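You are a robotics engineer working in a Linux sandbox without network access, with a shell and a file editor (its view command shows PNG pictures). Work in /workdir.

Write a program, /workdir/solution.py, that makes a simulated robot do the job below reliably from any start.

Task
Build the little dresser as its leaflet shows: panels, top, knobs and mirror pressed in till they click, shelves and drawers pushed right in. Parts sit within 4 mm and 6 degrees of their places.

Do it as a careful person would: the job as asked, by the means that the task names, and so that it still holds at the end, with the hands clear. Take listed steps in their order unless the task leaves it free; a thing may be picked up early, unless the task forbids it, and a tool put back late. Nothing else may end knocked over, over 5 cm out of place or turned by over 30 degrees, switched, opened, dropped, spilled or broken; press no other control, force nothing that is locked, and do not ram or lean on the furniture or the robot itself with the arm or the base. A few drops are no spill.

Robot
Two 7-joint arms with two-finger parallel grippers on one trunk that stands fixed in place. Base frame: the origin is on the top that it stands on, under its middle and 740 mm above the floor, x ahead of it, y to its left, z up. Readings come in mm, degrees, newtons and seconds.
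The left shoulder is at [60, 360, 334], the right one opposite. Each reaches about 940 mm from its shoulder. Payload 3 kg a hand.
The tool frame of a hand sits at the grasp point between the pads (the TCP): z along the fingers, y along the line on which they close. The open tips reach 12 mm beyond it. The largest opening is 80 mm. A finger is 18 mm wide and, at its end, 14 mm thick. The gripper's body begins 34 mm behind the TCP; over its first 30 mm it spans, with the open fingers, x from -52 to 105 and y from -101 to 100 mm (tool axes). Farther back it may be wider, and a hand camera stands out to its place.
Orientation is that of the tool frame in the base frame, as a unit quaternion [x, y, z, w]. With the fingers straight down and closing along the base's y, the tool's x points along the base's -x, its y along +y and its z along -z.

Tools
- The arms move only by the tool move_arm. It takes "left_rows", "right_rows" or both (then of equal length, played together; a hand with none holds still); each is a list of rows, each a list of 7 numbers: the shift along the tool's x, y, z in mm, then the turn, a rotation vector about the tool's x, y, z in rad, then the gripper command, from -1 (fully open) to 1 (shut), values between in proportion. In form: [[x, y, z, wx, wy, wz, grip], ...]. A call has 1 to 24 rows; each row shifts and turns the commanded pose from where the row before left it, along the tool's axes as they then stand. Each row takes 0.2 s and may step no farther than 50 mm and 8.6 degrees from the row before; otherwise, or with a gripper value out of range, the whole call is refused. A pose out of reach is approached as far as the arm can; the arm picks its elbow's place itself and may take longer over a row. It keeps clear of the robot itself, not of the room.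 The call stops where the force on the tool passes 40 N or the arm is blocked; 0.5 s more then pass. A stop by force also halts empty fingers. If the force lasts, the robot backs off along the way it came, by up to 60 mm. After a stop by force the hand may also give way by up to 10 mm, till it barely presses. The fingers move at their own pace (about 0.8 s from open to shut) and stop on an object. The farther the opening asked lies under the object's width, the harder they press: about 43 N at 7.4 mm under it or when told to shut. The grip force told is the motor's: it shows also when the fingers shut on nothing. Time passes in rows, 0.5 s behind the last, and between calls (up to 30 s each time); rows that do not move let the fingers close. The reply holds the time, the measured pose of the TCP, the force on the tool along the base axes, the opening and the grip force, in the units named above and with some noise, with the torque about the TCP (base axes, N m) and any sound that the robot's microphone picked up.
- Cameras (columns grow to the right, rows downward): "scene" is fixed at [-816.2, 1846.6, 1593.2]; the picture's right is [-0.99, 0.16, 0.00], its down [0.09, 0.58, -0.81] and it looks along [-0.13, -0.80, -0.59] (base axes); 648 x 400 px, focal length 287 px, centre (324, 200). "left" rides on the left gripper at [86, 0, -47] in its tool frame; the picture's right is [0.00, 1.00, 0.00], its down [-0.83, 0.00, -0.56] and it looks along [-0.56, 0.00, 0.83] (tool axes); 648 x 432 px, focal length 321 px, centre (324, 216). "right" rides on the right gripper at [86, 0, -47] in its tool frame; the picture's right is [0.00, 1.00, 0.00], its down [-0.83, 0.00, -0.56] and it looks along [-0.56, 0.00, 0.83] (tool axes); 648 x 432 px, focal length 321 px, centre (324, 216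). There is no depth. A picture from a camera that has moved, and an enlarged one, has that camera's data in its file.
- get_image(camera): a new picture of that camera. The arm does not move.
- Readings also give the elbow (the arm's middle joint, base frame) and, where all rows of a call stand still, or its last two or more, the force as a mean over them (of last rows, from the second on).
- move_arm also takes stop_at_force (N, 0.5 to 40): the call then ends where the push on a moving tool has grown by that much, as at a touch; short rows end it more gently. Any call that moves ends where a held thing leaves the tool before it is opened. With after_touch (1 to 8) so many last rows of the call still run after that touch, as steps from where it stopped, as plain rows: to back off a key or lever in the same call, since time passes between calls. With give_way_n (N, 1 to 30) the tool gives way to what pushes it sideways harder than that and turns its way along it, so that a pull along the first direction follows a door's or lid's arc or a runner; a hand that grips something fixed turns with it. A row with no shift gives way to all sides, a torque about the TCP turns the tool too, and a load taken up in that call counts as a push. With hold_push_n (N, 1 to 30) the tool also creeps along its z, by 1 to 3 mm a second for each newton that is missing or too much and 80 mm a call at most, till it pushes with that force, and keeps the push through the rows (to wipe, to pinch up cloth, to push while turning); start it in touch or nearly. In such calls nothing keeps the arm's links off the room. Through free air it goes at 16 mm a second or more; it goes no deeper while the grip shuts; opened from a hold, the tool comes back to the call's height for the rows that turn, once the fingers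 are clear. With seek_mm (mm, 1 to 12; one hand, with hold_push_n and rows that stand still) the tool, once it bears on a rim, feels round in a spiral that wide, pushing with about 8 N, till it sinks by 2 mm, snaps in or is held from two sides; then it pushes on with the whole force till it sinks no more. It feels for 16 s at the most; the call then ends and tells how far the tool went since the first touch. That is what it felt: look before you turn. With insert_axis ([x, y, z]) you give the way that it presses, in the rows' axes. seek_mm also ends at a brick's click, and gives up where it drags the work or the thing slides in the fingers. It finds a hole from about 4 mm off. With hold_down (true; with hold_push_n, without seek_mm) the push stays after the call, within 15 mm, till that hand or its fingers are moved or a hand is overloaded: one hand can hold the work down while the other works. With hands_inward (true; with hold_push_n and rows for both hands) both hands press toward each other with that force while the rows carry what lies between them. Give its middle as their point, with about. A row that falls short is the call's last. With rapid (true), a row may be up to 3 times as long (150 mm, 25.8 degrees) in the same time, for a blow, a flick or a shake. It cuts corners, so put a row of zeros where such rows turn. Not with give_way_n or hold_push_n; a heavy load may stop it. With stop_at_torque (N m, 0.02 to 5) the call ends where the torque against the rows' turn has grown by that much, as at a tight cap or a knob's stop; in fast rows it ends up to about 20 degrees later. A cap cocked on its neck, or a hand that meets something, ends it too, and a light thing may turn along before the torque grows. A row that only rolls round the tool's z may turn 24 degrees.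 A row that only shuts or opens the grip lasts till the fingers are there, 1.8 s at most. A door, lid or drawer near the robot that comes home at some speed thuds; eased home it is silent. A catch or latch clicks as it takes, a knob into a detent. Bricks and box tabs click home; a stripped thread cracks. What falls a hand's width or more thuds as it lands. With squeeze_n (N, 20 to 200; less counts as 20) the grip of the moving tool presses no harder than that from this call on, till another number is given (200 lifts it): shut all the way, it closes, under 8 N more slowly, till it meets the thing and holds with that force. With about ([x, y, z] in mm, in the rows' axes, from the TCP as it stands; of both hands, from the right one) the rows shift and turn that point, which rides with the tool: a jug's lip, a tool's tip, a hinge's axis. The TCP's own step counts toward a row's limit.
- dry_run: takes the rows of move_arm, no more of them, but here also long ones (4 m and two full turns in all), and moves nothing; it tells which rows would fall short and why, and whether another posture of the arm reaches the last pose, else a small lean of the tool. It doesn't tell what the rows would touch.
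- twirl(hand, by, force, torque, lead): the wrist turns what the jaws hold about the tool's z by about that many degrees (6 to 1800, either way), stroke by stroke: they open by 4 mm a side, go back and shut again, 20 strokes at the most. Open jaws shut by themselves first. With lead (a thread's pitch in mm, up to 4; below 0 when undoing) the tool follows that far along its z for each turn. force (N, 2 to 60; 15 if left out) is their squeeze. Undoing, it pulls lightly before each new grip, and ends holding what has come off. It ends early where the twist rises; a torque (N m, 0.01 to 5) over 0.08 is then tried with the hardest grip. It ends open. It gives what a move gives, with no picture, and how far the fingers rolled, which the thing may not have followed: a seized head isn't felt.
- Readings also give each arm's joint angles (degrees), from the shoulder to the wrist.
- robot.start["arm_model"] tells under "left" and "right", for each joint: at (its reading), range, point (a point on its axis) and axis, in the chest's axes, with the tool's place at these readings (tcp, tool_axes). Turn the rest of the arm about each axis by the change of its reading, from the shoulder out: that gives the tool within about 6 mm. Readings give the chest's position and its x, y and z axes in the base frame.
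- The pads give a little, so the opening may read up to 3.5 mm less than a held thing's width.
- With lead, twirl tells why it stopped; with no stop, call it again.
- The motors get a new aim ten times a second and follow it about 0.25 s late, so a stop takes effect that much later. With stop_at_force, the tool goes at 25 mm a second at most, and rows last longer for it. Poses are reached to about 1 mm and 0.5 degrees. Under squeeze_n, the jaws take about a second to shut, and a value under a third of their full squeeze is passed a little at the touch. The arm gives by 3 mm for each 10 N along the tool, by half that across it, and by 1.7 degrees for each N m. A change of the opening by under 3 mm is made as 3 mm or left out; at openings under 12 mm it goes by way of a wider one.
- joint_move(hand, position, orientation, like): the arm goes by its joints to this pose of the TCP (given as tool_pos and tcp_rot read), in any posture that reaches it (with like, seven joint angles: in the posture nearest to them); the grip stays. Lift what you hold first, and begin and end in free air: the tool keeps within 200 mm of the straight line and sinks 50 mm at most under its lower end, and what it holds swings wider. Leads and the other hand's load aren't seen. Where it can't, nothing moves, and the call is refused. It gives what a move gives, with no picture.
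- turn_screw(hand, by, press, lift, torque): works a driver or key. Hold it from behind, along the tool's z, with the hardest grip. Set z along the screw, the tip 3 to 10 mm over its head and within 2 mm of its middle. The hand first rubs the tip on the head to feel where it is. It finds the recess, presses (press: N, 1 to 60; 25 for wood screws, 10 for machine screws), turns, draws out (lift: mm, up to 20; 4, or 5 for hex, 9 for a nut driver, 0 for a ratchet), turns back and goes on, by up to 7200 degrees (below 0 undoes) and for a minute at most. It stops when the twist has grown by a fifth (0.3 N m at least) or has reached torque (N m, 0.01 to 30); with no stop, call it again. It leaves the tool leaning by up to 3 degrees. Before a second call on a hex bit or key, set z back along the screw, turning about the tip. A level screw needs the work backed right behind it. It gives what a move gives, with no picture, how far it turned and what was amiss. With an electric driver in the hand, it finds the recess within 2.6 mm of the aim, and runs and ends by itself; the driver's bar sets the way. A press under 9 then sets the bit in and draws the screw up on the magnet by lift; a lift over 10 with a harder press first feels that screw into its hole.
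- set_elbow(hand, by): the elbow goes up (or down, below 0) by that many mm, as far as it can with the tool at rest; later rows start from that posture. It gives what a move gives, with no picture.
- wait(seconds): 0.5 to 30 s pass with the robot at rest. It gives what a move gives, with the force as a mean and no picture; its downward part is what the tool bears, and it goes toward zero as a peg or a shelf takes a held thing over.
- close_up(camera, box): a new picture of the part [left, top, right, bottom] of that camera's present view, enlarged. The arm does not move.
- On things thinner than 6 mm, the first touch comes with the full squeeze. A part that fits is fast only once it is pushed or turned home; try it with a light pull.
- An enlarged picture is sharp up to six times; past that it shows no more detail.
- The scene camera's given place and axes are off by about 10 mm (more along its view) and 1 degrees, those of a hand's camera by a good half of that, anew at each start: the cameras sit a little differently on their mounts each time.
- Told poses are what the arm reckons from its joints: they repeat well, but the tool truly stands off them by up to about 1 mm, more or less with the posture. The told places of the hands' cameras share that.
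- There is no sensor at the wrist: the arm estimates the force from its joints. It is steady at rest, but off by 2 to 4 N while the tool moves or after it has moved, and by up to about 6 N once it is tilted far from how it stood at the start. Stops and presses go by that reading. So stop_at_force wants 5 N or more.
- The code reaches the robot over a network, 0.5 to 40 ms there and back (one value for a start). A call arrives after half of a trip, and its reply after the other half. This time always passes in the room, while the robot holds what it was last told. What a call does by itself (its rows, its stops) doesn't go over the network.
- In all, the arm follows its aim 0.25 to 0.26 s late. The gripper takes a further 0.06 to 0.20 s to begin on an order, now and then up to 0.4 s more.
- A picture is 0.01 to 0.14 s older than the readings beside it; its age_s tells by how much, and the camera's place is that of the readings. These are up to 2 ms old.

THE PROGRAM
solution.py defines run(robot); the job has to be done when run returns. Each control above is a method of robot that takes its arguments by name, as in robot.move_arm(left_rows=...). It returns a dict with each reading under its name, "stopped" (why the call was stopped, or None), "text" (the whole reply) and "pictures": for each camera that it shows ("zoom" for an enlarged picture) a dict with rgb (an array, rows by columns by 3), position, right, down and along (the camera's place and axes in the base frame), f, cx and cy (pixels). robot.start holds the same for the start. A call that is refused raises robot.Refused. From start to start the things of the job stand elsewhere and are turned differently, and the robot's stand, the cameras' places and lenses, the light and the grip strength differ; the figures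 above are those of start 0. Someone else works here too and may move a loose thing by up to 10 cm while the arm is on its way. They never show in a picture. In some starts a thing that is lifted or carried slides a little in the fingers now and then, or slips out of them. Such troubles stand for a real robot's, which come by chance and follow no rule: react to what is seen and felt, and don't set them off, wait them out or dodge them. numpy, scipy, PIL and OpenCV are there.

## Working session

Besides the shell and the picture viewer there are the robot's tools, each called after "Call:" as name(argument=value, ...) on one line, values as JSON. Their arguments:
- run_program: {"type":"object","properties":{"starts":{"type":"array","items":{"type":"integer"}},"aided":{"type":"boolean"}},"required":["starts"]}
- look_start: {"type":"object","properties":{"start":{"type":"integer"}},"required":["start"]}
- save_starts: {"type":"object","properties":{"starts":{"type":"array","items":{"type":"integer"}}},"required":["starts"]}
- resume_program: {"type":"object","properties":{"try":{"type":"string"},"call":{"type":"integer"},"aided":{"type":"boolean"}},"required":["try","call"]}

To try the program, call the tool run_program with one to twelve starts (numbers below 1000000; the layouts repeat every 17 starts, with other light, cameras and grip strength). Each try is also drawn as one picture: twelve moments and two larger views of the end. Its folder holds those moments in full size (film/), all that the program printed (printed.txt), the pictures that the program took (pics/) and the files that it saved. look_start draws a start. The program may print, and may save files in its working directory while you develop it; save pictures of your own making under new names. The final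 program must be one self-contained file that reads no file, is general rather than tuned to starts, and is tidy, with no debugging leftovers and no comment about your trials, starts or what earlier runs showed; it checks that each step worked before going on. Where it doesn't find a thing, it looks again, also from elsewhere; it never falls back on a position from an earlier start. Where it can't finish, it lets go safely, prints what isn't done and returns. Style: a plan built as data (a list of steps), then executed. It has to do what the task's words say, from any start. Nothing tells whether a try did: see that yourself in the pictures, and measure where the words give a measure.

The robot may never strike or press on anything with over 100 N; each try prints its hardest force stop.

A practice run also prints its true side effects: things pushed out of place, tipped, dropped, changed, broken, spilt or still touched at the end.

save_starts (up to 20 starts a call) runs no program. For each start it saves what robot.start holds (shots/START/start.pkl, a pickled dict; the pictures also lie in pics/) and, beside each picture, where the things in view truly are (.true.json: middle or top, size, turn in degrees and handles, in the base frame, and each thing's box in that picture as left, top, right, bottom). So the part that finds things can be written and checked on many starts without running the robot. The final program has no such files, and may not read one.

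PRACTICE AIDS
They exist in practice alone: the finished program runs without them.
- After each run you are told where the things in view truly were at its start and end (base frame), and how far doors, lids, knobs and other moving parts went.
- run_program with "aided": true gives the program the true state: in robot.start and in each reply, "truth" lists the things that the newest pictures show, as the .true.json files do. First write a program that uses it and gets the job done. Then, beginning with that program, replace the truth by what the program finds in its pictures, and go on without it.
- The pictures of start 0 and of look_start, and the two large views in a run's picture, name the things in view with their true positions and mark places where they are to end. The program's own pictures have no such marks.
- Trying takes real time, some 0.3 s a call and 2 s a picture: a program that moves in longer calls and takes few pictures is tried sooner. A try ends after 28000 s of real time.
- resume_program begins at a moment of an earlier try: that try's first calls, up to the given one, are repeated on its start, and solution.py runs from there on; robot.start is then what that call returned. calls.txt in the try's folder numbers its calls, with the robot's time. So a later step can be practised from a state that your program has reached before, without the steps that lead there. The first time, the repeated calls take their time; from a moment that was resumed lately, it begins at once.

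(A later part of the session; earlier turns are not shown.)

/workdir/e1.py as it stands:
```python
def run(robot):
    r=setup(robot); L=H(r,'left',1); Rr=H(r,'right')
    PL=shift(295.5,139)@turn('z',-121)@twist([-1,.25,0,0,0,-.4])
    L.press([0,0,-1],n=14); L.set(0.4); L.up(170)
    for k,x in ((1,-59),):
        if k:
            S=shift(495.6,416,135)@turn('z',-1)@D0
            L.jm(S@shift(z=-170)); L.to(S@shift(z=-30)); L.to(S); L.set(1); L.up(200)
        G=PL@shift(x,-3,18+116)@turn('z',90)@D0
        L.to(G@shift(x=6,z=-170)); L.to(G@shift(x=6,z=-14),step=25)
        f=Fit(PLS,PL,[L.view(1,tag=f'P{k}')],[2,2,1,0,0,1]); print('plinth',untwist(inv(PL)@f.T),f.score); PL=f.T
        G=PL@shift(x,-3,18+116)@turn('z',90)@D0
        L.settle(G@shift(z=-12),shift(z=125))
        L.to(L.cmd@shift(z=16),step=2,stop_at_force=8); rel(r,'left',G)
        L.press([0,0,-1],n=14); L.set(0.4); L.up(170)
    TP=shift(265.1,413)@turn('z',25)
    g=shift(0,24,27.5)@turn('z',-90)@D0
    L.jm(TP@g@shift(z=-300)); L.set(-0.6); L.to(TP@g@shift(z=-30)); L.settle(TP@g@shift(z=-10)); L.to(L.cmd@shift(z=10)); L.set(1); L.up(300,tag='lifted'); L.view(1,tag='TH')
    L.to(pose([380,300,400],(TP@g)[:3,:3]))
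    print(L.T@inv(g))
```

View /workdir/pics/m1.png

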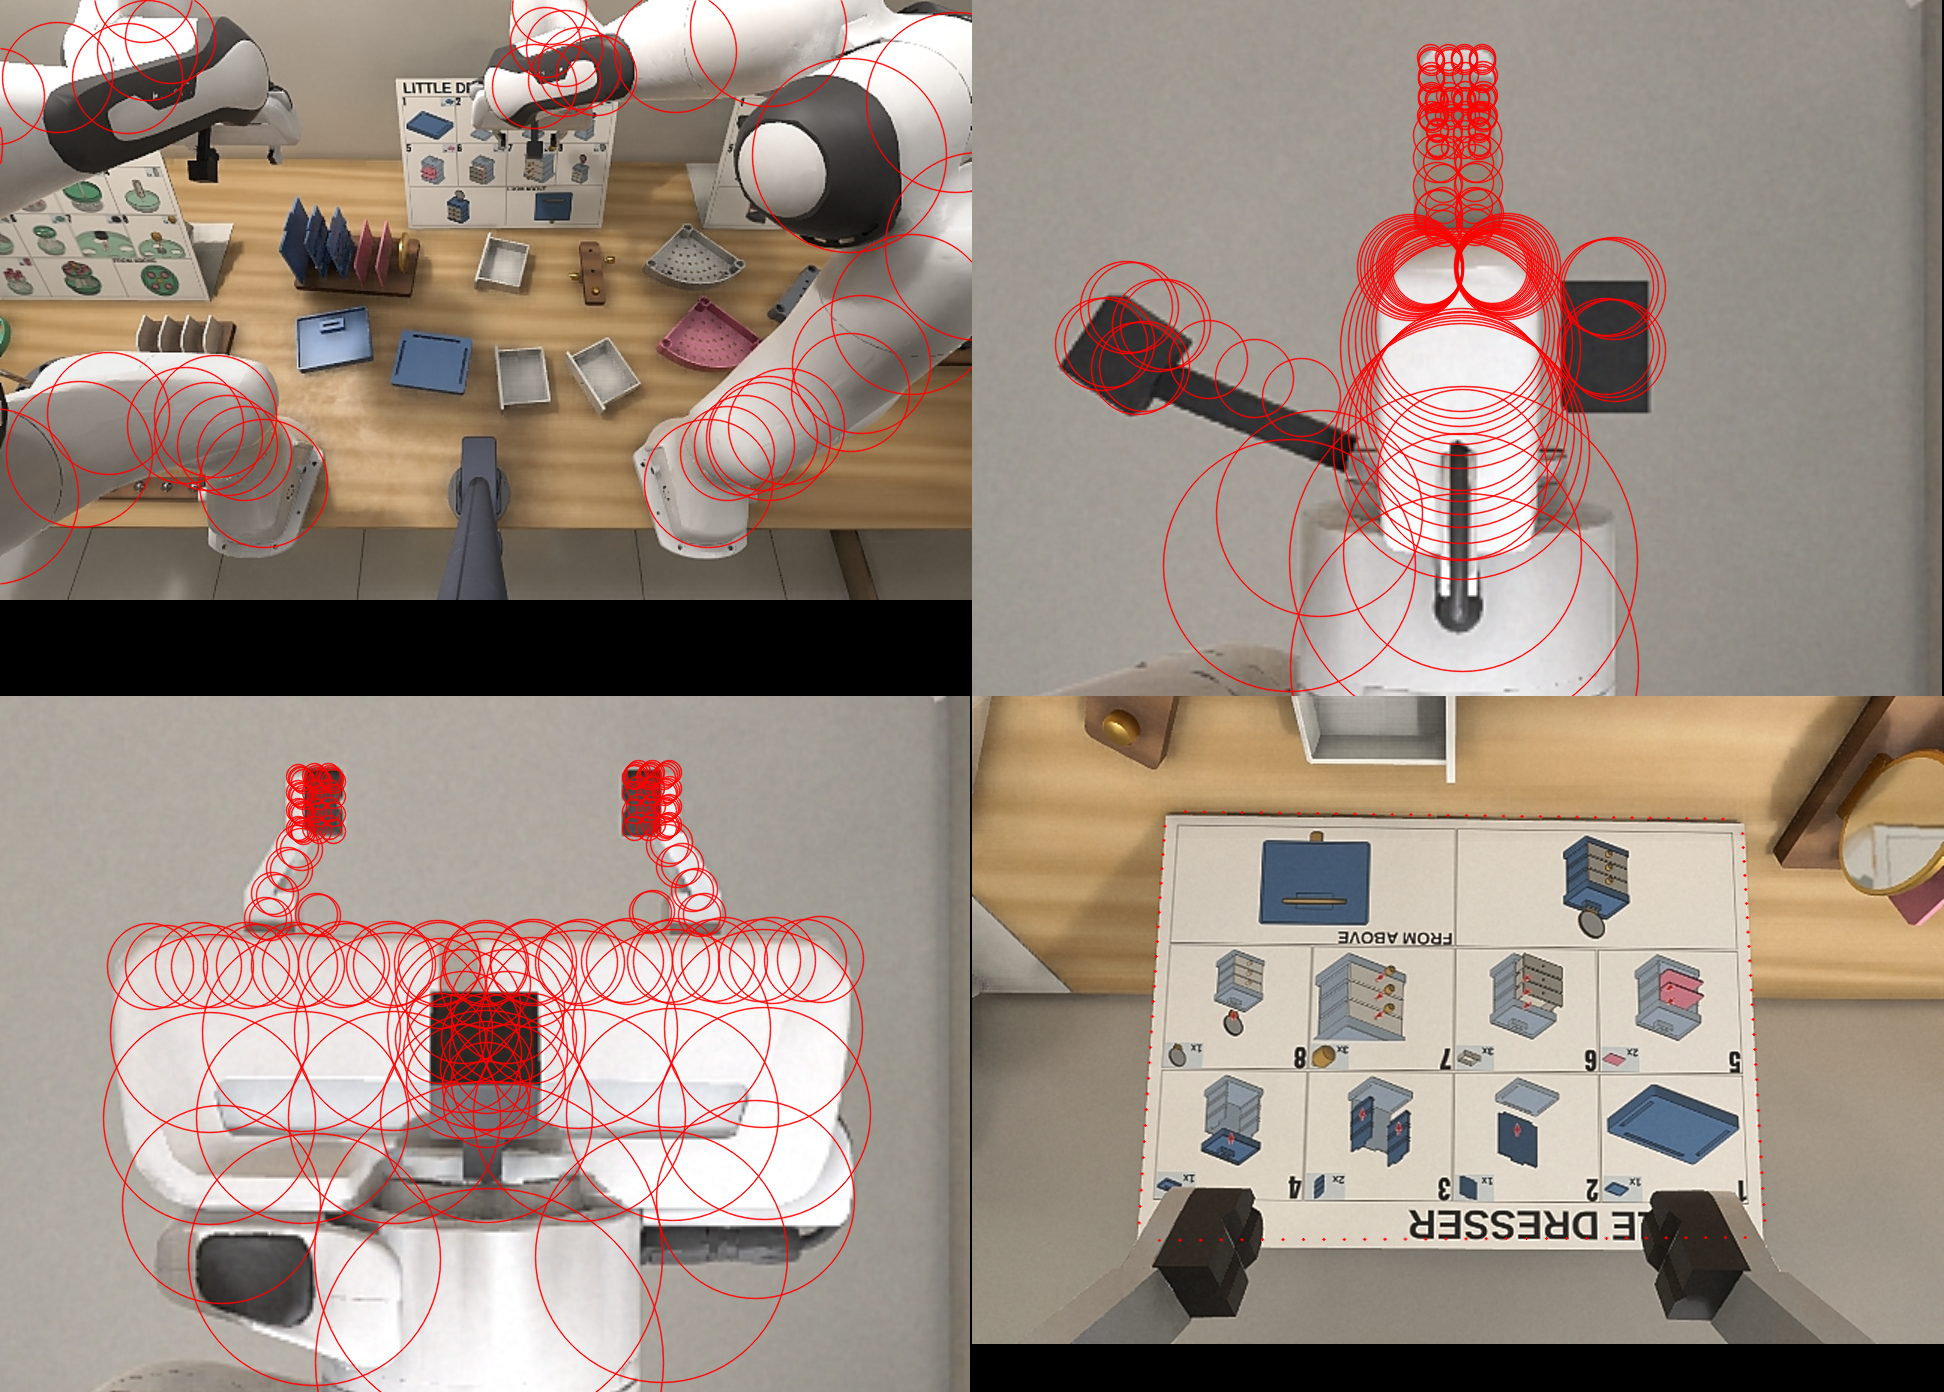

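```bash
cd /workdir; ls; wc -l src/*.py lib*.py e1.py
```

```text
M6.pkl
am6.py
c1.py
c2.py
dbg.py
e1.py
k0.py
lib0.py
lib1.py
lib2.py
mont.py
pics
runs
shots
solution.py
src
start0
t1.py
tab.py
vw.py
  135 src/edge.py
   68 src/head.py
  143 src/kin.py
  118 src/kit.py
   49 lib0.py
   35 lib1.py
   44 lib2.py
   20 e1.py
  612 total
```

```bash
cd /workdir; cat src/head.py src/kit.py src/kin.py
```

```text
import itertools

import cv2
import numpy as np
from scipy import ndimage
from scipy.optimize import least_squares
from scipy.sparse.csgraph import dijkstra
from scipy.spatial.transform import Rotation as Rot


# ---------------------------------------------------------------- geometry

def unit(v):
    v = np.asarray(v, float)
    return v / np.linalg.norm(v, axis=-1, keepdims=True)


def pose(p=(0, 0, 0), R=np.eye(3)):
    T = np.eye(4)
    T[:3, :3], T[:3, 3] = R, p
    return T


def shift(x=0.0, y=0.0, z=0.0):
    return pose((x, y, z))


def turn(axis, degrees):
    return pose(R=Rot.from_euler(axis, degrees, degrees=True).as_matrix())


def twist(v):
    """The pose of a shift (mm) and a rotation vector (degrees)."""
    return pose(v[:3], Rot.from_rotvec(v[3:6], degrees=True).as_matrix())


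def untwist(T):
    return np.r_[T[:3, 3], Rot.from_matrix(T[:3, :3]).as_rotvec(degrees=True)]


def apply(T, points):
    return np.asarray(points, float) @ T[:3, :3].T + T[:3, 3]


inv = np.linalg.inv


def between(A, B, step=30.0, angle=8.0):
    """The poses after A up to B, in even steps of at most step mm and angle degrees."""
    spin = Rot.from_matrix(A[:3, :3].T @ B[:3, :3]).as_rotvec()
    d = B[:3, 3] - A[:3, 3]
    n = int(max(1, np.ceil(np.linalg.norm(d) / step), np.ceil(np.degrees(np.linalg.norm(spin)) / angle)))
    return [pose(A[:3, 3] + d * k / n, A[:3, :3] @ Rot.from_rotvec(spin * k / n).as_matrix()) for k in range(1, n + 1)]


def trace(poses, step=30.0, angle=8.0):
    """A polyline of poses, filled in."""
    return [poses[0]] + [T for A, B in zip(poses, poses[1:]) for T in between(A, B, step, angle)]


def carried(Ts, points):
    """The points as they lie in each of the frames Ts."""
    Ts = np.asarray(Ts)
    return points @ Ts[:, :3, :3].transpose(0, 2, 1) + Ts[:, None, :3, 3]


class Trouble(Exception):
    """Something did not go as planned."""


# ---------------------------------------------------------------- the parts
# Each part goes into its seat along its own -z. The dresser's frame is the plinth's: y to the back, z up.

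class Shape:
    """A part as boxes (for hiding and for clearance) and as points on its visible edges."""

    def __init__(self):
        self.boxes, self.points, self.tangents = np.empty((0, 2, 3)), np.empty((0, 3)), np.empty((0, 3))

    def solid(self, x, y, z):
        self.boxes = np.vstack([self.boxes, [np.sort([x, y, z]).T]])
        return self

    def line(self, a, b, trim=0.5):
        a, b = np.array(a, float), np.array(b, float)
        length = np.linalg.norm(b - a)
        n = int(np.clip(1.6 * np.sqrt(length), 2, 30))
        along = np.linspace(trim, length - trim, n + 2)[1:-1, None]
        self.points = np.vstack([self.points, a + along * unit(b - a)])
        self.tangents = np.vstack([self.tangents, np.tile(unit(b - a), (n, 1))])
        return self

    def lines(self, x, y, z, trim=0.5):
        """Parallel edges: one of x, y, z is a tuple (their span), the others are numbers or lists of numbers."""
        choices = [[v] if isinstance(v, tuple) else [(c, c) for c in np.atleast_1d(v)] for v in (x, y, z)]
        for spans in itertools.product(*choices):
            self.line(*np.transpose(spans), trim)
        return self

    def frame(self, x, y, z, trim=0.5):
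        """The sides of rectangles: two of x, y, z are tuples."""
        for k in [k for k, v in enumerate((x, y, z)) if isinstance(v, tuple)]:
            self.lines(*[list(v) if i == k else v for i, v in enumerate((x, y, z))], trim)
        return self

    def ring(self, centre, u, v, n=24):
        a = np.linspace(0, 2 * np.pi, n, endpoint=False)[:, None]
        self.points = np.vstack([self.points, centre + np.cos(a) * u + np.sin(a) * v])
        self.tangents = np.vstack([self.tangents, unit(np.cos(a) * v - np.sin(a) * u)])
        return self

    def add(self, other, T):
        """Joins another shape, placed at T with its axes parallel to these."""
        self.boxes = np.vstack([self.boxes, np.sort(apply(T, other.boxes), 1)])
        self.points = np.vstack([self.points, apply(T, other.points)])
        self.tangents = np.vstack([self.tangents, other.tangents @ T[:3, :3].T])
        return self

    def skin(self, spacing):
        """Points on the faces of the boxes."""
        out = []
        for lo, hi in self.boxes:
            grid = np.array(list(itertools.product(*[np.linspace(a, b, 1 + int(np.ceil((b - a) / spacing))) for a, b in zip(lo, hi)])))
            out.append(grid[(np.isclose(grid, lo) | np.isclose(grid, hi)).any(1)])
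        return np.vstack(out)


def span(half):
    return -half, half


def panel(half, foot, head):
    s = Shape().solid(span(half), span(2.5), (0, 122)).solid(span(foot), span(2.5), (-9, 0)).solid(span(head), span(2.5), (122, 128))
    s.lines([-half, half], [-2.5, 2.5], (0, 122)).lines([-half, half], span(2.5), [0, 122])
    s.lines((-half, -head), [-2.5, 2.5], 122).lines((head, half), [-2.5, 2.5], 122).lines([-head, head], span(2.5), 122)
    return s.lines([-head, head], [-2.5, 2.5], (122, 127.5)).frame(span(head - 1.2), span(1.3), 130, 0.2)


def side_panel():
    s = panel(44, 35, 16)
    for low, high, edge in ((4, 7, 7), (35.5, 38.5, 35.5), (43.3, 46.3, 46.3), (77.5, 80.5, 77.5), (85.3, 88.3, 88.3)):
        s.solid(span(44), span(6.5), (low, high)).lines(span(44), [-6.5, 6.5], edge)
        s.lines([-44, 44], (2.5, 6.5), edge).lines([-44, 44], (-6.5, -2.5), edge)
    return s


def drawer():
    s = Shape().solid(span(61), (0, 37), (-5, 0)).solid(span(51.4), (0, 3), (-88.7, -5)).solid(span(51.4), (0, 33), (-88.7, -85.5))
    s.solid((48.5, 51.4), (0, 33), (-88.7, -5)).solid((-51.4, -48.5), (0, 33), (-88.7, -5))
    s.frame(span(61), (0, 37), 0, 2).lines(span(61), 37, -5, 2).lines([-61, 61], (0, 37), -5, 2)
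    s.lines([-51.4, -48.5, 48.5, 51.4], 33, (-85.5, -5)).lines(span(48.5), 33, [-85.5, -87.5]).lines([-51.4, 51.4], 0, (-85.5, -5))
    return s.ring((0, 18.5, 0), (3.35, 0, 0), (0, 3.35, 0), 16)


def top():
    s = Shape().solid(span(68), span(54), (0, 13)).solid(span(23), (14, 34), (13, 28))
    for sign in (-1, 1):
        s.solid((65 * sign, 68 * sign), span(54), (13, 22.5)).solid(span(68), (51 * sign, 54 * sign), (13, 22.5))
    s.frame(span(68), span(54), [0, 22.5], 6).frame(span(65), span(51), [13, 22.5], 4)
    return s.frame(span(23), (14, 34), [13, 28]).frame(span(15.3), (21.2, 26.8), 28)


def mirror():
    s = Shape().solid(span(15), span(2.5), (-12, 0)).solid(span(20), span(3), (0, 12))
    s.solid(span(38), span(3), (35, 59)).solid(span(28), span(3), (19, 75)).solid(span(12), span(3), (9, 85))
    for y in (-3, 3):
        s.ring((0, y, 47), (40, 0, 0), (0, 0, 40), 60)
    return s


def leaflet():
    """A board that leans back along y, on a stand."""
    s = Shape()
    for k in range(14):
        s.solid(span(210), (10 * k - 97, 97 if k < 1 else 97 - 4 * k), (19 * k, 19 * k + 19))
    return s


PLINTH = Shape().solid(span(68), span(54), (0, 18)).frame(span(68), span(54), [0, 18], 6).frame(span(45.3), (41.2, 46.8), 18)
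PLINTH.frame((56.2, 61.8), (-38.3, 32.3), 18).frame((-61.8, -56.2), (-38.3, 32.3), 18)
BACK, SIDE, TOP, DRAWER, MIRROR, LEAFLET = panel(61.5, 45, 20), side_panel(), top(), drawer(), mirror(), leaflet()
SHELF = Shape().solid(span(56), span(2), (0, 88)).frame(span(56), [-2, 2], (0, 88), 3)
SHELF.lines([-56, 56], span(2), [3, 85]).lines([-53, 53], span(2), 88)
KNOB = Shape().solid(span(7.5), span(7.5), (0, 14.5)).solid(span(3), span(3), (-8, 0))
PANEL_BLOCK = Shape().solid(span(66), span(118), (0, 19)).frame(span(66), span(118), [0, 19], 6)
KNOB_BLOCK = Shape().solid(span(20), span(72), (0, 17)).frame(span(20), span(72), [0, 17], 5)


# ---------------------------------------------------------------- arms, and the room round them

class Arm:
    """Kinematics of one arm, from the screw axes that the robot tells."""

    def __init__(self, model, chest_pos, chest_axes):
        A, o = np.array(chest_axes, float).T, np.array(chest_pos, float)
        self.at = np.radians(model["at"])
        self.lo, self.hi = np.radians(model["range"]).T
        self.points = np.array(model["point"]) @ A.T + o
        self.axes = unit(np.array(model["axis"]) @ A.T)
        self.home = pose(A @ model["tcp"] + o, Rot.from_matrix(A @ np.array(model["tool_axes"]).T).as_matrix())
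        self.K = np.array([np.cross(np.eye(3), a) for a in self.axes])
        self.KK = self.K @ self.K
        self.forearm = np.sign(self.axes[4] @ (self.points[4] - self.points[3]))
        x, y, z = self.points[0]
        self.column = np.array([[x - 30, y, 30, 105]] + [[x, y, h, 70] for h in np.linspace(120, z - 50, 4)])

    def chain(self, q):
        """For postures q (n, 7): the tool poses, and the points and axes of the joints."""
        n = len(q)
        R, t = np.tile(np.eye(3), (n, 1, 1)), np.zeros((n, 3))
        points, axes = np.empty((n, 7, 3)), np.empty((n, 7, 3))
        s, c = np.sin(q - self.at), 1 - np.cos(q - self.at)
        for j in range(7):
            points[:, j], axes[:, j] = R @ self.points[j] + t, R @ self.axes[j]
            R = R @ (np.eye(3) + s[:, j, None, None] * self.K[j] + c[:, j, None, None] * self.KK[j])
            t = points[:, j] - R @ self.points[j]
        T = np.tile(np.eye(4), (n, 1, 1))
        T[:, :3, :3], T[:, :3, 3] = R @ self.home[:3, :3], R @ self.home[:3, 3] + t
        return T, points, axes

    def solve(self, goal, q, steps=30, centre=0.0):
        """Damped least squares from the postures q to the poses goal; centre pulls off the joint limits."""
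        q = np.array(q, float)
        mid, half = (self.hi + self.lo) / 2, (self.hi - self.lo) / 2
        for i in range(steps + 1):
            T, points, axes = self.chain(q)
            turn = Rot.from_matrix(goal[..., :3, :3] @ T[:, :3, :3].transpose(0, 2, 1)).as_rotvec()
            err = np.hstack([(goal[..., :3, 3] - T[:, :3, 3]) / 300, turn])
            size = np.linalg.norm(err, axis=1, keepdims=True)
            if i == steps or (not centre and size.max() < 1e-3):
                return q, size[:, 0] < 4e-3
            J = np.concatenate([np.cross(axes, T[:, None, :3, 3] - points) / 300, axes], 2)
            inverse = np.linalg.solve(J.transpose(0, 2, 1) @ J + (1e-3 + 0.02 * size[..., None]) * np.eye(6), J.transpose(0, 2, 1))
            dq = (err[:, None] @ inverse)[:, 0]
            if centre and i < steps - 5:
                pull = -centre * ((q - mid) / half) ** 7
                dq += pull - (pull[:, None] @ J @ inverse)[:, 0]
            dq /= np.maximum(1, np.abs(dq).max(1, keepdims=True) / 0.5)
            q = np.clip(q + dq, self.lo, self.hi)

    def slack(self, q):
        """Degrees left to the nearest joint limit."""
        return np.degrees(np.minimum(q - self.lo, self.hi - q).min(-1))

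    def links(self, q):
        """Balls (x, y, z, radius) round the links: the first 5 are the upper arm, those from the 9th on the wrist."""
        T, p, a = self.chain(q)
        shoulder, upper, elbow, wrist, fore = p[:, 0], p[:, 2] - p[:, 0], p[:, 3], p[:, 4], self.forearm * a[:, 4]
        tool = lambda back: T[:, :3, 3] - back * T[:, :3, 2]
        balls = [(shoulder + k * a[:, 1], 68) for k in (-60, 60)] + [(shoulder + k * upper, 65) for k in (0.35, 0.6, 0.85)]
        balls += [(elbow + k * a[:, 3], 66) for k in (-55, 55)] + [(wrist - 280 * fore, 64), (wrist - 200 * fore + 25 * a[:, 5], 58)]
        balls += [(wrist - k * fore + 75 * a[:, 5], 42) for k in (140, 75)] + [(wrist + k * a[:, 5], 55) for k in (5, 75)]
        balls += [((wrist + tool(207)) / 2, 52), (tool(190), 50), (tool(240), 50)]
        return T, np.stack([np.c_[c, np.full(len(c), r)] for c, r in balls], 1)


def finger_balls(opening):
    """Balls (x, y, z, radius) round the two fingers, in the tool's frame."""
    one = [(x, y, z, 3.5) for x in (-6.5, -2, 2, 6.5) for y in (3, 7, 11.5) for z in (9.5, 5, 0, -5) if abs(x) > 3 or y > 10 or z > 9]
    one += [(x, y, z, 6) for x in (-5, 5) for y, z in ((12, -10), (15, -16), (19, -23), (21, -30), (7, -29))]
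    return np.array([(x, sign * (y + opening / 2), z, r) for x, y, z, r in one for sign in (-1, 1)])


HAND_BALLS = np.array(
    [(x, y, -43, 12) for x in (-11, 11) for y in np.linspace(-92, 92, 15)]
    + [(0, y, z, r) for y in np.linspace(-78, 78, 7) for z, r in ((-62, 28), (-86, 30))]
    + [(-42, y, z, 14) for y in (-14, 0, 14) for z in (-49, -66)]
    + [(x, y, z, 13) for x, z in ((93, -53), (100, -63), (84, -58), (90, -70)) for y in (-5, 5)]
    + [(x, 0, -60 - 0.42 * (90 - x), 11) for x in (45, 58, 71)]
    + [(0, 0, -125, 49), (0, 0, -155, 49), (44, 44, -118, 32), (44, -44, -118, 32), (0, 75, -110, 28), (0, -75, -110, 28)])


def placed(Ts, balls):
    return np.concatenate([carried(Ts, balls[:, :3]), np.tile(balls[:, 3:], (len(Ts), 1, 1))], 2)


def ball_gap(a, b):
    """For each set of balls in a, the least distance to the balls b."""
    d = np.linalg.norm(a[..., :, None, :3] - b[..., None, :, :3], axis=-1) - a[..., :, None, 3] - b[..., None, :, 3]
    return d.min((-1, -2))


class Thing:
    """Something on the table. With a parent (another thing, or a hand) it rides along with that."""

    def __init__(self, name, shape, T=None, parent=None):
        self.name, self.shape, self.local, self.parent = name, shape, T, parent
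        self.joined = False

    @property
    def T(self):
        return self.local if self.parent is None else self.parent.T @ self.local

    def rides_on(self, other):
        return self is other or isinstance(self.parent, Thing) and self.parent.rides_on(other) or self.parent is other


class Room:
    """What the arms have to keep clear of: the table, known things, and a distance field of unknown clutter."""

    CORNER, CELL, CELLS = np.array([0.0, -750, 0]), 5.0, (156, 380, 30)

    def __init__(self):
        self.things = []
        self.clutter = np.full(self.CELLS, 200.0)

    def bodies(self, skip=()):
        """(shape, pose) of all things that are not in a hand and do not ride on one of skip."""
        return [(t.shape, t.T) for t in self.things if t.local is not None and not any(t.rides_on(s) for s in skip)]

    def gap(self, balls, bodies, floor=True):
        """For each set of balls (n, m, 4), the least distance to the bodies, the clutter and the table (60 at most)."""
        centres, radii = balls[..., :3], balls[..., 3]
        least = np.full(radii.shape, 60.0)
        if floor:
            cell = np.rint((centres - self.CORNER) / self.CELL).astype(int)
            kept = np.clip(cell, 0, np.array(self.CELLS) - 1)
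            beyond = self.CELL * np.linalg.norm(cell - kept, axis=-1)
            least = np.minimum(least, np.minimum(centres[..., 2], np.hypot(self.clutter[tuple(np.moveaxis(kept, -1, 0))], beyond)) - radii)
        for shape, T in bodies:
            local = (centres - T[:3, 3]) @ T[:3, :3]
            outside = np.maximum(shape.boxes[:, 0].min(0) - local, local - shape.boxes[:, 1].max(0)).max(-1) - radii
            near = outside < np.minimum(least, 25)
            if near.any():
                d = np.maximum(shape.boxes[:, 0] - local[near][:, None], local[near][:, None] - shape.boxes[:, 1])
                d = np.linalg.norm(np.maximum(d, 0), axis=2) + np.minimum(d.max(2), 0)
                least[near] = np.minimum(least[near], d.min(1) - radii[near])
            least[~near] = np.minimum(least[~near], outside[~near])
        return least.min(-1)
```

```bash
cd /workdir; cat src/edge.py; cat lib0.py lib1.py lib2.py e1.py
```

```text
def hidden(eye, points, things):
    """Which points lie behind a box of things, a list of (shape, pose), as seen from eye."""
    out = np.zeros(len(points), bool)
    for shape, T in things:
        e = apply(inv(T), eye)
        d = (apply(inv(T), points) - e)[:, None] + 1e-9
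        t0, t1 = (shape.boxes[:, 0] + 0.12 - e) / d, (shape.boxes[:, 1] - 0.12 - e) / d
        near, far = np.minimum(t0, t1).max(2), np.maximum(t0, t1).min(2)
        out |= ((near < far) & (near < 1) & (far > 0)).any(1)
    return out


class View:
    """One picture, with the pose of its camera corrected by the calibration of the mount."""

    def __init__(self, picture, mount=np.eye(4), blinds=()):
        axes = Rot.from_matrix(np.array([picture[k] for k in ("right", "down", "along")]).T).as_matrix()
        self.told = pose(picture["position"], axes)
        self.T = self.told @ mount
        self.f, self.centre = picture["f"], np.array([picture["cx"], picture["cy"]]) - 0.5
        self.rgb, self.blinds = np.asarray(picture["rgb"]), list(blinds)
        self.size = np.array(self.rgb.shape[1::-1])
        self.tone = cv2.GaussianBlur(np.log(self.rgb.astype(np.float32) + 25), (0, 0), 0.8)

    def project(self, points, T=None):
        p = apply(inv(self.T if T is None else T), points)
        return self.centre + self.f * p[..., :2] / np.maximum(p[..., 2:], 1)

    def inside(self, pixels, border=3):
        return ((pixels > border) & (pixels < self.size - 1 - border)).all(-1)

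    def edges(self, pixels, normals, reach):
        """Edge strength (0 to 1) at the peaks across each point, in half pixels, and the peaks' offsets."""
        steps = np.arange(-2 * reach - 3, 2 * reach + 4) / 2
        across = pixels[:, None] + steps[:, None] * normals[:, None]
        tangent = (normals[:, ::-1] * (1, -1))[:, None]
        tone = sum(cv2.remap(self.tone, (across + s * tangent).astype(np.float32), None, cv2.INTER_LINEAR,
                             borderMode=cv2.BORDER_REPLICATE) for s in (-3, -1.5, 0, 1.5, 3)) / 5
        g = np.linalg.norm(tone[:, 4:] - tone[:, :-4], axis=2)
        before, here, after = g[:, :-2], g[:, 1:-1], g[:, 2:]
        strength = np.where((here > before) & (here >= after), here ** 2 / (here ** 2 + 0.07 ** 2), 0)
        return strength, steps[3:-3] + np.clip(0.25 * (before - after) / np.minimum(before - 2 * here + after, -1e-9), -0.25, 0.25)


def outline(shape, T, view, others):
    """The edge points of a shape that a view shows: indices, pixels, normals, and pixels per unit of twist."""
    world = apply(T, shape.points)
    pixels = view.project(world)
    along = view.project(world + 0.1 * shape.tangents @ T[:3, :3].T) - pixels
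    scale = view.f / np.linalg.norm(world - view.T[:3, 3], axis=1)
    seen = np.flatnonzero(view.inside(pixels) & (np.linalg.norm(along, axis=1) > 0.02 * scale))
    seen = seen[~hidden(view.T[:3, 3], world[seen], [(shape, T), *others, *view.blinds])]
    normals = unit(along[seen])[:, ::-1] * (-1, 1)
    moved = [view.project(apply(T @ twist(0.01 * e), shape.points[seen])) - pixels[seen] for e in np.eye(6)]
    return seen, pixels[seen], normals, 100 * (np.array(moved) * normals).sum(2).T


class Fit:
    """The pose near T at which a shape's edges lie on those of the views.

    spread gives the doubt about T along and about its own axes (mm, degrees; 0 is certain).
    score is the share of the visible edges that were found, and doubt what is left of spread."""

    def __init__(self, shape, T, views, spread, others=()):
        self.shape, self.T, self.views, self.others = shape, T, views, list(others)
        self.spread = np.array(spread, float)
        self.score, self.doubt, self.matches = 0.0, self.spread, []
        self.offset = np.zeros(6)
        if self.search():
            for width in (2.5, 1.5, 1.0, 0.7):
                self.refine(width)

    def search(self):
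        """Cross-entropy search for the twist that brings most edge points onto edges."""
        lines = [(view, *outline(self.shape, self.T, view, self.others)[1:]) for view in self.views]
        lines = [line for line in lines if len(line[1])]
        if sum(len(line[1]) for line in lines) < 12:
            return False
        J = np.vstack([line[3] for line in lines]) * self.spread
        reach = int(np.clip(2.5 * np.percentile(np.linalg.norm(J, axis=1), 90), 4, 90))
        peaks = np.vstack([view.edges(pixels, normals, reach)[0] for view, pixels, normals, _ in lines]).astype(np.float32)
        rng = np.random.default_rng(0)
        tries, step = rng.normal(size=(3000, 6)), 0.5
        for _ in range(7):
            blur = max(0.7, 0.12 * step * reach)
            field = np.max([np.roll(peaks, k, 1) * np.exp(-k * k / 8 / blur ** 2) for k in range(-int(4 * blur), int(4 * blur) + 1)], 0)
            column = np.clip(np.rint(2 * (tries @ J.T + reach)).astype(int), 0, 4 * reach)
            gain = field[np.arange(len(J)), column].mean(1) - 0.004 * (tries ** 2 * (self.spread > 0)).sum(1)
            best = tries[np.argsort(-gain)[:25]]
            tries = np.vstack([best, np.repeat(best, 30, 0) + step * rng.normal(size=(750, 6)) * rng.uniform(0, 1, (750, 6))])
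            step *= 0.6
        self.offset = best[0]
        self.T = self.T @ twist(best[0] * self.spread)
        return True

    def refine(self, width):
        """A robust least squares step to the nearest edges."""
        self.matches, rows = [], []
        for view in self.views:
            seen, pixels, normals, J = outline(self.shape, self.T, view, self.others)
            if len(seen):
                strength, at = view.edges(pixels, normals, 5)
                merit = strength * np.exp(-0.5 * (at / (1.5 * width)) ** 2)
                k = np.arange(len(seen)), merit.argmax(1)
                self.matches.append((view, self.shape.points[seen], pixels + at[k][:, None] * normals, normals, merit[k]))
                rows.append(np.c_[J * self.spread, at[k], merit[k]])
        if not rows:
            return
        rows = np.vstack(rows)
        J, gap, merit, step = rows[:, :6], rows[:, 6], rows[:, 7], np.zeros(6)
        for _ in range(4):
            w = 0.5 * merit / (1 + ((gap - J @ step) / width) ** 2)
            H = J.T @ (J * w[:, None]) + np.eye(6)
            step = np.linalg.solve(H, J.T @ (w * gap) - self.offset)
        self.offset = self.offset + step
        self.T = self.T @ twist(step * self.spread)
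        self.score, self.doubt = merit.mean(), np.sqrt(np.diag(inv(H))) * self.spread


def calibrate(fits):
    """The true pose of a camera in its told frame, from fits of one flat-lying part in several views."""
    matches = [m for fit in fits for m in fit.matches]
    start = fits[0].T
    start = shift(*start[:2, 3]) @ turn("z", np.degrees(np.arctan2(start[1, 0], start[0, 0])))

    def misfit(x):
        T = start @ twist(x[6:12])
        gaps = [((view.project(apply(T, points), view.told @ twist(x[:6]) @ twist(x[12 + 6 * i:18 + 6 * i])) - pixels) * normals).sum(1) * merit
                for i, (view, points, pixels, normals, merit) in enumerate(matches)]
        return np.concatenate(gaps)

    prior = np.r_[[8] * 3, [1] * 3, 50, 50, 0.3, 0.05, 0.05, 20, np.tile([0.3] * 3 + [0.05] * 3, len(matches))]
    soft = lambda gap: gap / (1 + gap ** 2) ** 0.25
    x = least_squares(lambda x: np.r_[soft(misfit(x)), x / prior], np.zeros(len(prior)), x_scale=prior).x
    return twist(x[:6]), x
import numpy as np, cv2, json
from scipy.spatial.transform import Rotation as Rot
CAM_P=np.array([86.,0,-47]); 
CAM_R=np.array([[0,1,0],[-0.8265,0,-0.563],[-0.563,0,0.8265]]).T  # columns right, down, along in tool
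class R:
    def __init__(s,robot):
        s.r=robot; s.last=robot.start; s.grip={'left':-1,'right':-1}; s.truth={}
        s.upd(robot.start)
    def upd(s,rep):
        s.last=rep
        return rep
    def pose(s,h):
        return np.array(s.last[h+'_tool_pos'],float),Rot.from_quat(s.last[h+'_tcp_rot']).as_matrix()
    def rows(s,h,p,Rm,step=45,astep=8,p0=None,R0=None):
        if p0 is None: p0,R0=s.pose(h)
        rv=Rot.from_matrix(R0.T@Rm).as_rotvec()
        n=int(max(1,np.ceil(np.linalg.norm(p-p0)/step),np.ceil(np.degrees(np.linalg.norm(rv))/astep)))
        out=[];Rc=R0
        for i in range(n):
            out.append([*(Rc.T@((p-p0)/n)),*(rv/n),s.grip[h]]); Rc=Rc@Rot.from_rotvec(rv/n).as_matrix()
        return [[float(x) for x in r] for r in out]
    def go(s,h,p,Rm,step=45,**kw):
        p=np.array(p,float)
        rows=s.rows(h,p,Rm,step)
        while rows:
            rep=s.upd(s.r.move_arm(**{h+'_rows':rows[:24]},**kw)); rows=rows[24:]
            if rep['stopped']: print('stopped',rep['stopped']); break
        q,Q=s.pose(h)
        if 0: print(h,'to',np.round(p),'err',np.round(q-p,1),round(np.degrees(Rot.from_matrix(Q.T@Rm).magnitude()),2),s.last[h+'_joint angles'])
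        return rep
    def look(s,h,target,dist,az,el,roll=0):
        # camera looks at target from dist; az = heading of view, el = depression
        a,e=np.radians([az,el])
        al=np.array([np.cos(a)*np.cos(e),np.sin(a)*np.cos(e),-np.sin(e)])
        rt=np.array([-np.sin(a),np.cos(a),0]); dn=np.cross(al,rt)
        C=np.array([rt,dn,al]).T@Rot.from_euler('z',roll,degrees=True).as_matrix()
        Rm=Rot.from_matrix(C@CAM_R.T).as_matrix()
        p=np.array(target)-dist*al-Rm@CAM_P
        return s.go(h,p,Rm)
    def pic(s,h):
        return s.r.get_image(camera=h)
def down(yaw=0):
    return Rot.from_euler('z',yaw,degrees=True).as_matrix()@np.diag([-1.,1,-1])
def proj(pic,P):
    d=np.array(P,float)-pic['position']
    return np.stack([pic['cx']+pic['f']*(d@pic['right'])/(d@pic['along']),pic['cy']+pic['f']*(d@pic['down'])/(d@pic['along'])],-1)
def zoom(robot,h,k,c=(324,216)):
    w,hh=324/k,216/k
    return robot.close_up(camera=h,box=[int(c[0]-w),int(c[1]-hh),int(c[0]+w),int(c[1]+hh)])
def jm(r,h,T,seedq=None,quiet=True):
    a=r.A[h]; rng=np.random.default_rng(0)
    q0=np.radians(r.last[h+'_joint angles'])
    q,ok=a.solve(T,np.vstack([q0,rng.uniform(a.lo,a.hi,(200,7))]),40,0.3)
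    q=q[ok]; k=np.argmin(np.abs(q-q0).sum(1)+2*np.abs(q[:,2])+np.abs(q[:,4])-np.minimum(a.slack(q),25)/10)
    rep=r.upd(r.r.joint_move(hand=h,position=T[:3,3].tolist(),orientation=Rot.from_matrix(T[:3,:3]).as_quat().tolist(),like=np.degrees(q[k]).tolist()))
    if not quiet or rep['stopped']: print('like',np.round(np.degrees(q[k]),1),'got',rep[h+'_joint angles'],np.round(np.array(rep[h+'_tool_pos'])-T[:3,3],1),rep['clock'],rep['stopped'])
    return rep
def lookT(target,dist,az,el,roll=0):
    a,e=np.radians([az,el])
    al=np.array([np.cos(a)*np.cos(e),np.sin(a)*np.cos(e),-np.sin(e)])
    rt=np.array([-np.sin(a),np.cos(a),0]); dn=np.cross(al,rt)
    C=np.array([rt,dn,al]).T@Rot.from_euler('z',roll,degrees=True).as_matrix()
    Rm=Rot.from_matrix(C@CAM_R.T).as_matrix()
    return pose(np.array(target)-dist*al-Rm@CAM_P,Rm)
def setup(robot):
    r=R(robot); d=robot.start if 'arm_model' in robot.start else AM6
    r.A={h:Arm(d['arm_model'][h],d['chest position'],d['chest axes']) for h in('left','right')}
    return r
def st(r,h,tag=''):
    l=r.last
    extra=[x for x in l['text'].split('\n') if not any(x.startswith(p) for p in('left_','right_','chest','head','clock','left joints','right joints'))]
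    print(tag,l['clock'],l[h+'_tool_pos'],l[h+'_tcp_rot'],'F',l[h+'_ft_force'],'M',l[h+'_moment'],'w',l[h+'_grip_width'],l[h+'_grip_force'],[e[:110] for e in extra])
def mv(r,h,rows,tag='',**kw):
    rows=[list(map(float,x))+[0.]*(6-len(x))+[r.grip[h]] for x in rows]
    r.upd(r.r.move_arm(**{h+'_rows':rows},**kw)); st(r,h,tag); return r.last
def shot(r,h,k,tag,c=(324,216)):
    import pickle
    p=zoom(r.r,h,k,c)['pictures']['zoom'] if k>1 else r.pic(h)['pictures'][h]
    p['last']={a:b for a,b in r.last.items() if a not in('pictures','truth')}; p['hand']=h
    pickle.dump(p,open(tag+'.pkl','wb'))
def toT(r,h,T,**kw):
    return r.go(h,T[:3,3],T[:3,:3],**kw)
def rel(r,h,G): print('   rel',np.round(untwist(inv(G)@pose(*r.pose(h))),2))
D0=pose(R=down(0))
import pickle
np.set_printoptions(precision=2,suppress=True,linewidth=200)
MNT=pickle.load(open('/workdir/M6.pkl','rb'))
class H:
    def __init__(s,r,h,grip=-1):
        s.r,s.h,s.grip=r,h,grip; s.cmd=s.T
    @property
    def T(s): return pose(*s.r.pose(s.h))
    @property
    def F(s): return np.array(s.r.last[s.h+'_ft_force'])
    def path(s,Ts,step=45,astep=8,tag=None,**kw):
        rows=[];c=s.cmd
        for G in Ts:
            rv=Rot.from_matrix(c[:3,:3].T@G[:3,:3]).as_rotvec(); d=G[:3,3]-c[:3,3]
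            n=int(max(1,np.ceil(np.linalg.norm(d)/step),np.ceil(np.degrees(np.linalg.norm(rv))/astep)))
            Rc=c[:3,:3]
            for i in range(n):
                rows.append([*map(float,Rc.T@d/n),*map(float,rv/n),s.grip]); Rc=Rc@Rot.from_rotvec(rv/n).as_matrix()
            c=G
        s.cmd=c
        while rows:
            l=s.r.upd(s.r.r.move_arm(**{s.h+'_rows':rows[:24]},**kw)); rows=rows[24:]
            if l['stopped']: s.cmd=s.T; break
        if tag or l['stopped'] or 'heard' in l['text']: st(s.r,s.h,tag or '')
        return l
    def to(s,G,**kw): return s.path([G],**kw)
    def up(s,z,**kw): return s.to(shift(z=z)@s.cmd,**kw)
    def jm(s,G): jm(s.r,s.h,G); s.cmd=G
    def set(s,g,**kw): s.grip=g; return s.to(s.cmd,tag='grip',**kw)
    def settle(s,G,tip=np.eye(4),n=4):
        for i in range(n):
            e=untwist(inv(s.T@tip)@G@tip)
            if np.abs(e[:3]).max()<0.35 and np.abs(e[3:]).max()<0.3: break
            s.to(s.cmd@tip@twist(e)@inv(tip))
        print('settle',i,untwist(inv(s.T@tip)@G@tip))
    def view(s,k=1,c=(324,216),tag='tmp'):
        shot(s.r,s.h,k,tag,c); return View(pickle.load(open(tag+'.pkl','rb')),MNT[s.h])
    def press(s,d,n=8,step=1.5,fmax=36,snaps=1):
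        for i in range(n):
            l=s.to(shift(*(step*np.array(d)))@s.cmd,tag='press')
            snaps-=l['text'].count('snap')
            if snaps<=0 or l['stopped'] or np.linalg.norm(s.F)>fmax: break
        s.to(s.T)
PLS=Shape().solid((-68,68),(-54,54),(0,18)).frame((-68,68),(-54,54),18,6).frame((-68,68),(-54,54),0,6).frame((56.2,61.8),(-38.3,32.3),18).frame((-56.2,-61.8),(-38.3,32.3),18)
def run(robot):
    r=setup(robot); L=H(r,'left',1); Rr=H(r,'right')
    PL=shift(295.5,139)@turn('z',-121)@twist([-1,.25,0,0,0,-.4])
    L.press([0,0,-1],n=14); L.set(0.4); L.up(170)
    for k,x in ((1,-59),):
        if k:
            S=shift(495.6,416,135)@turn('z',-1)@D0
            L.jm(S@shift(z=-170)); L.to(S@shift(z=-30)); L.to(S); L.set(1); L.up(200)
        G=PL@shift(x,-3,18+116)@turn('z',90)@D0
        L.to(G@shift(x=6,z=-170)); L.to(G@shift(x=6,z=-14),step=25)
        f=Fit(PLS,PL,[L.view(1,tag=f'P{k}')],[2,2,1,0,0,1]); print('plinth',untwist(inv(PL)@f.T),f.score); PL=f.T
        G=PL@shift(x,-3,18+116)@turn('z',90)@D0
        L.settle(G@shift(z=-12),shift(z=125))
        L.to(L.cmd@shift(z=16),step=2,stop_at_force=8); rel(r,'left',G)
        L.press([0,0,-1],n=14); L.set(0.4); L.up(170)
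    TP=shift(265.1,413)@turn('z',25)
    g=shift(0,24,27.5)@turn('z',-90)@D0
    L.jm(TP@g@shift(z=-300)); L.set(-0.6); L.to(TP@g@shift(z=-30)); L.settle(TP@g@shift(z=-10)); L.to(L.cmd@shift(z=10)); L.set(1); L.up(300,tag='lifted'); L.view(1,tag='TH')
    L.to(pose([380,300,400],(TP@g)[:3,:3]))
    print(L.T@inv(g))
```

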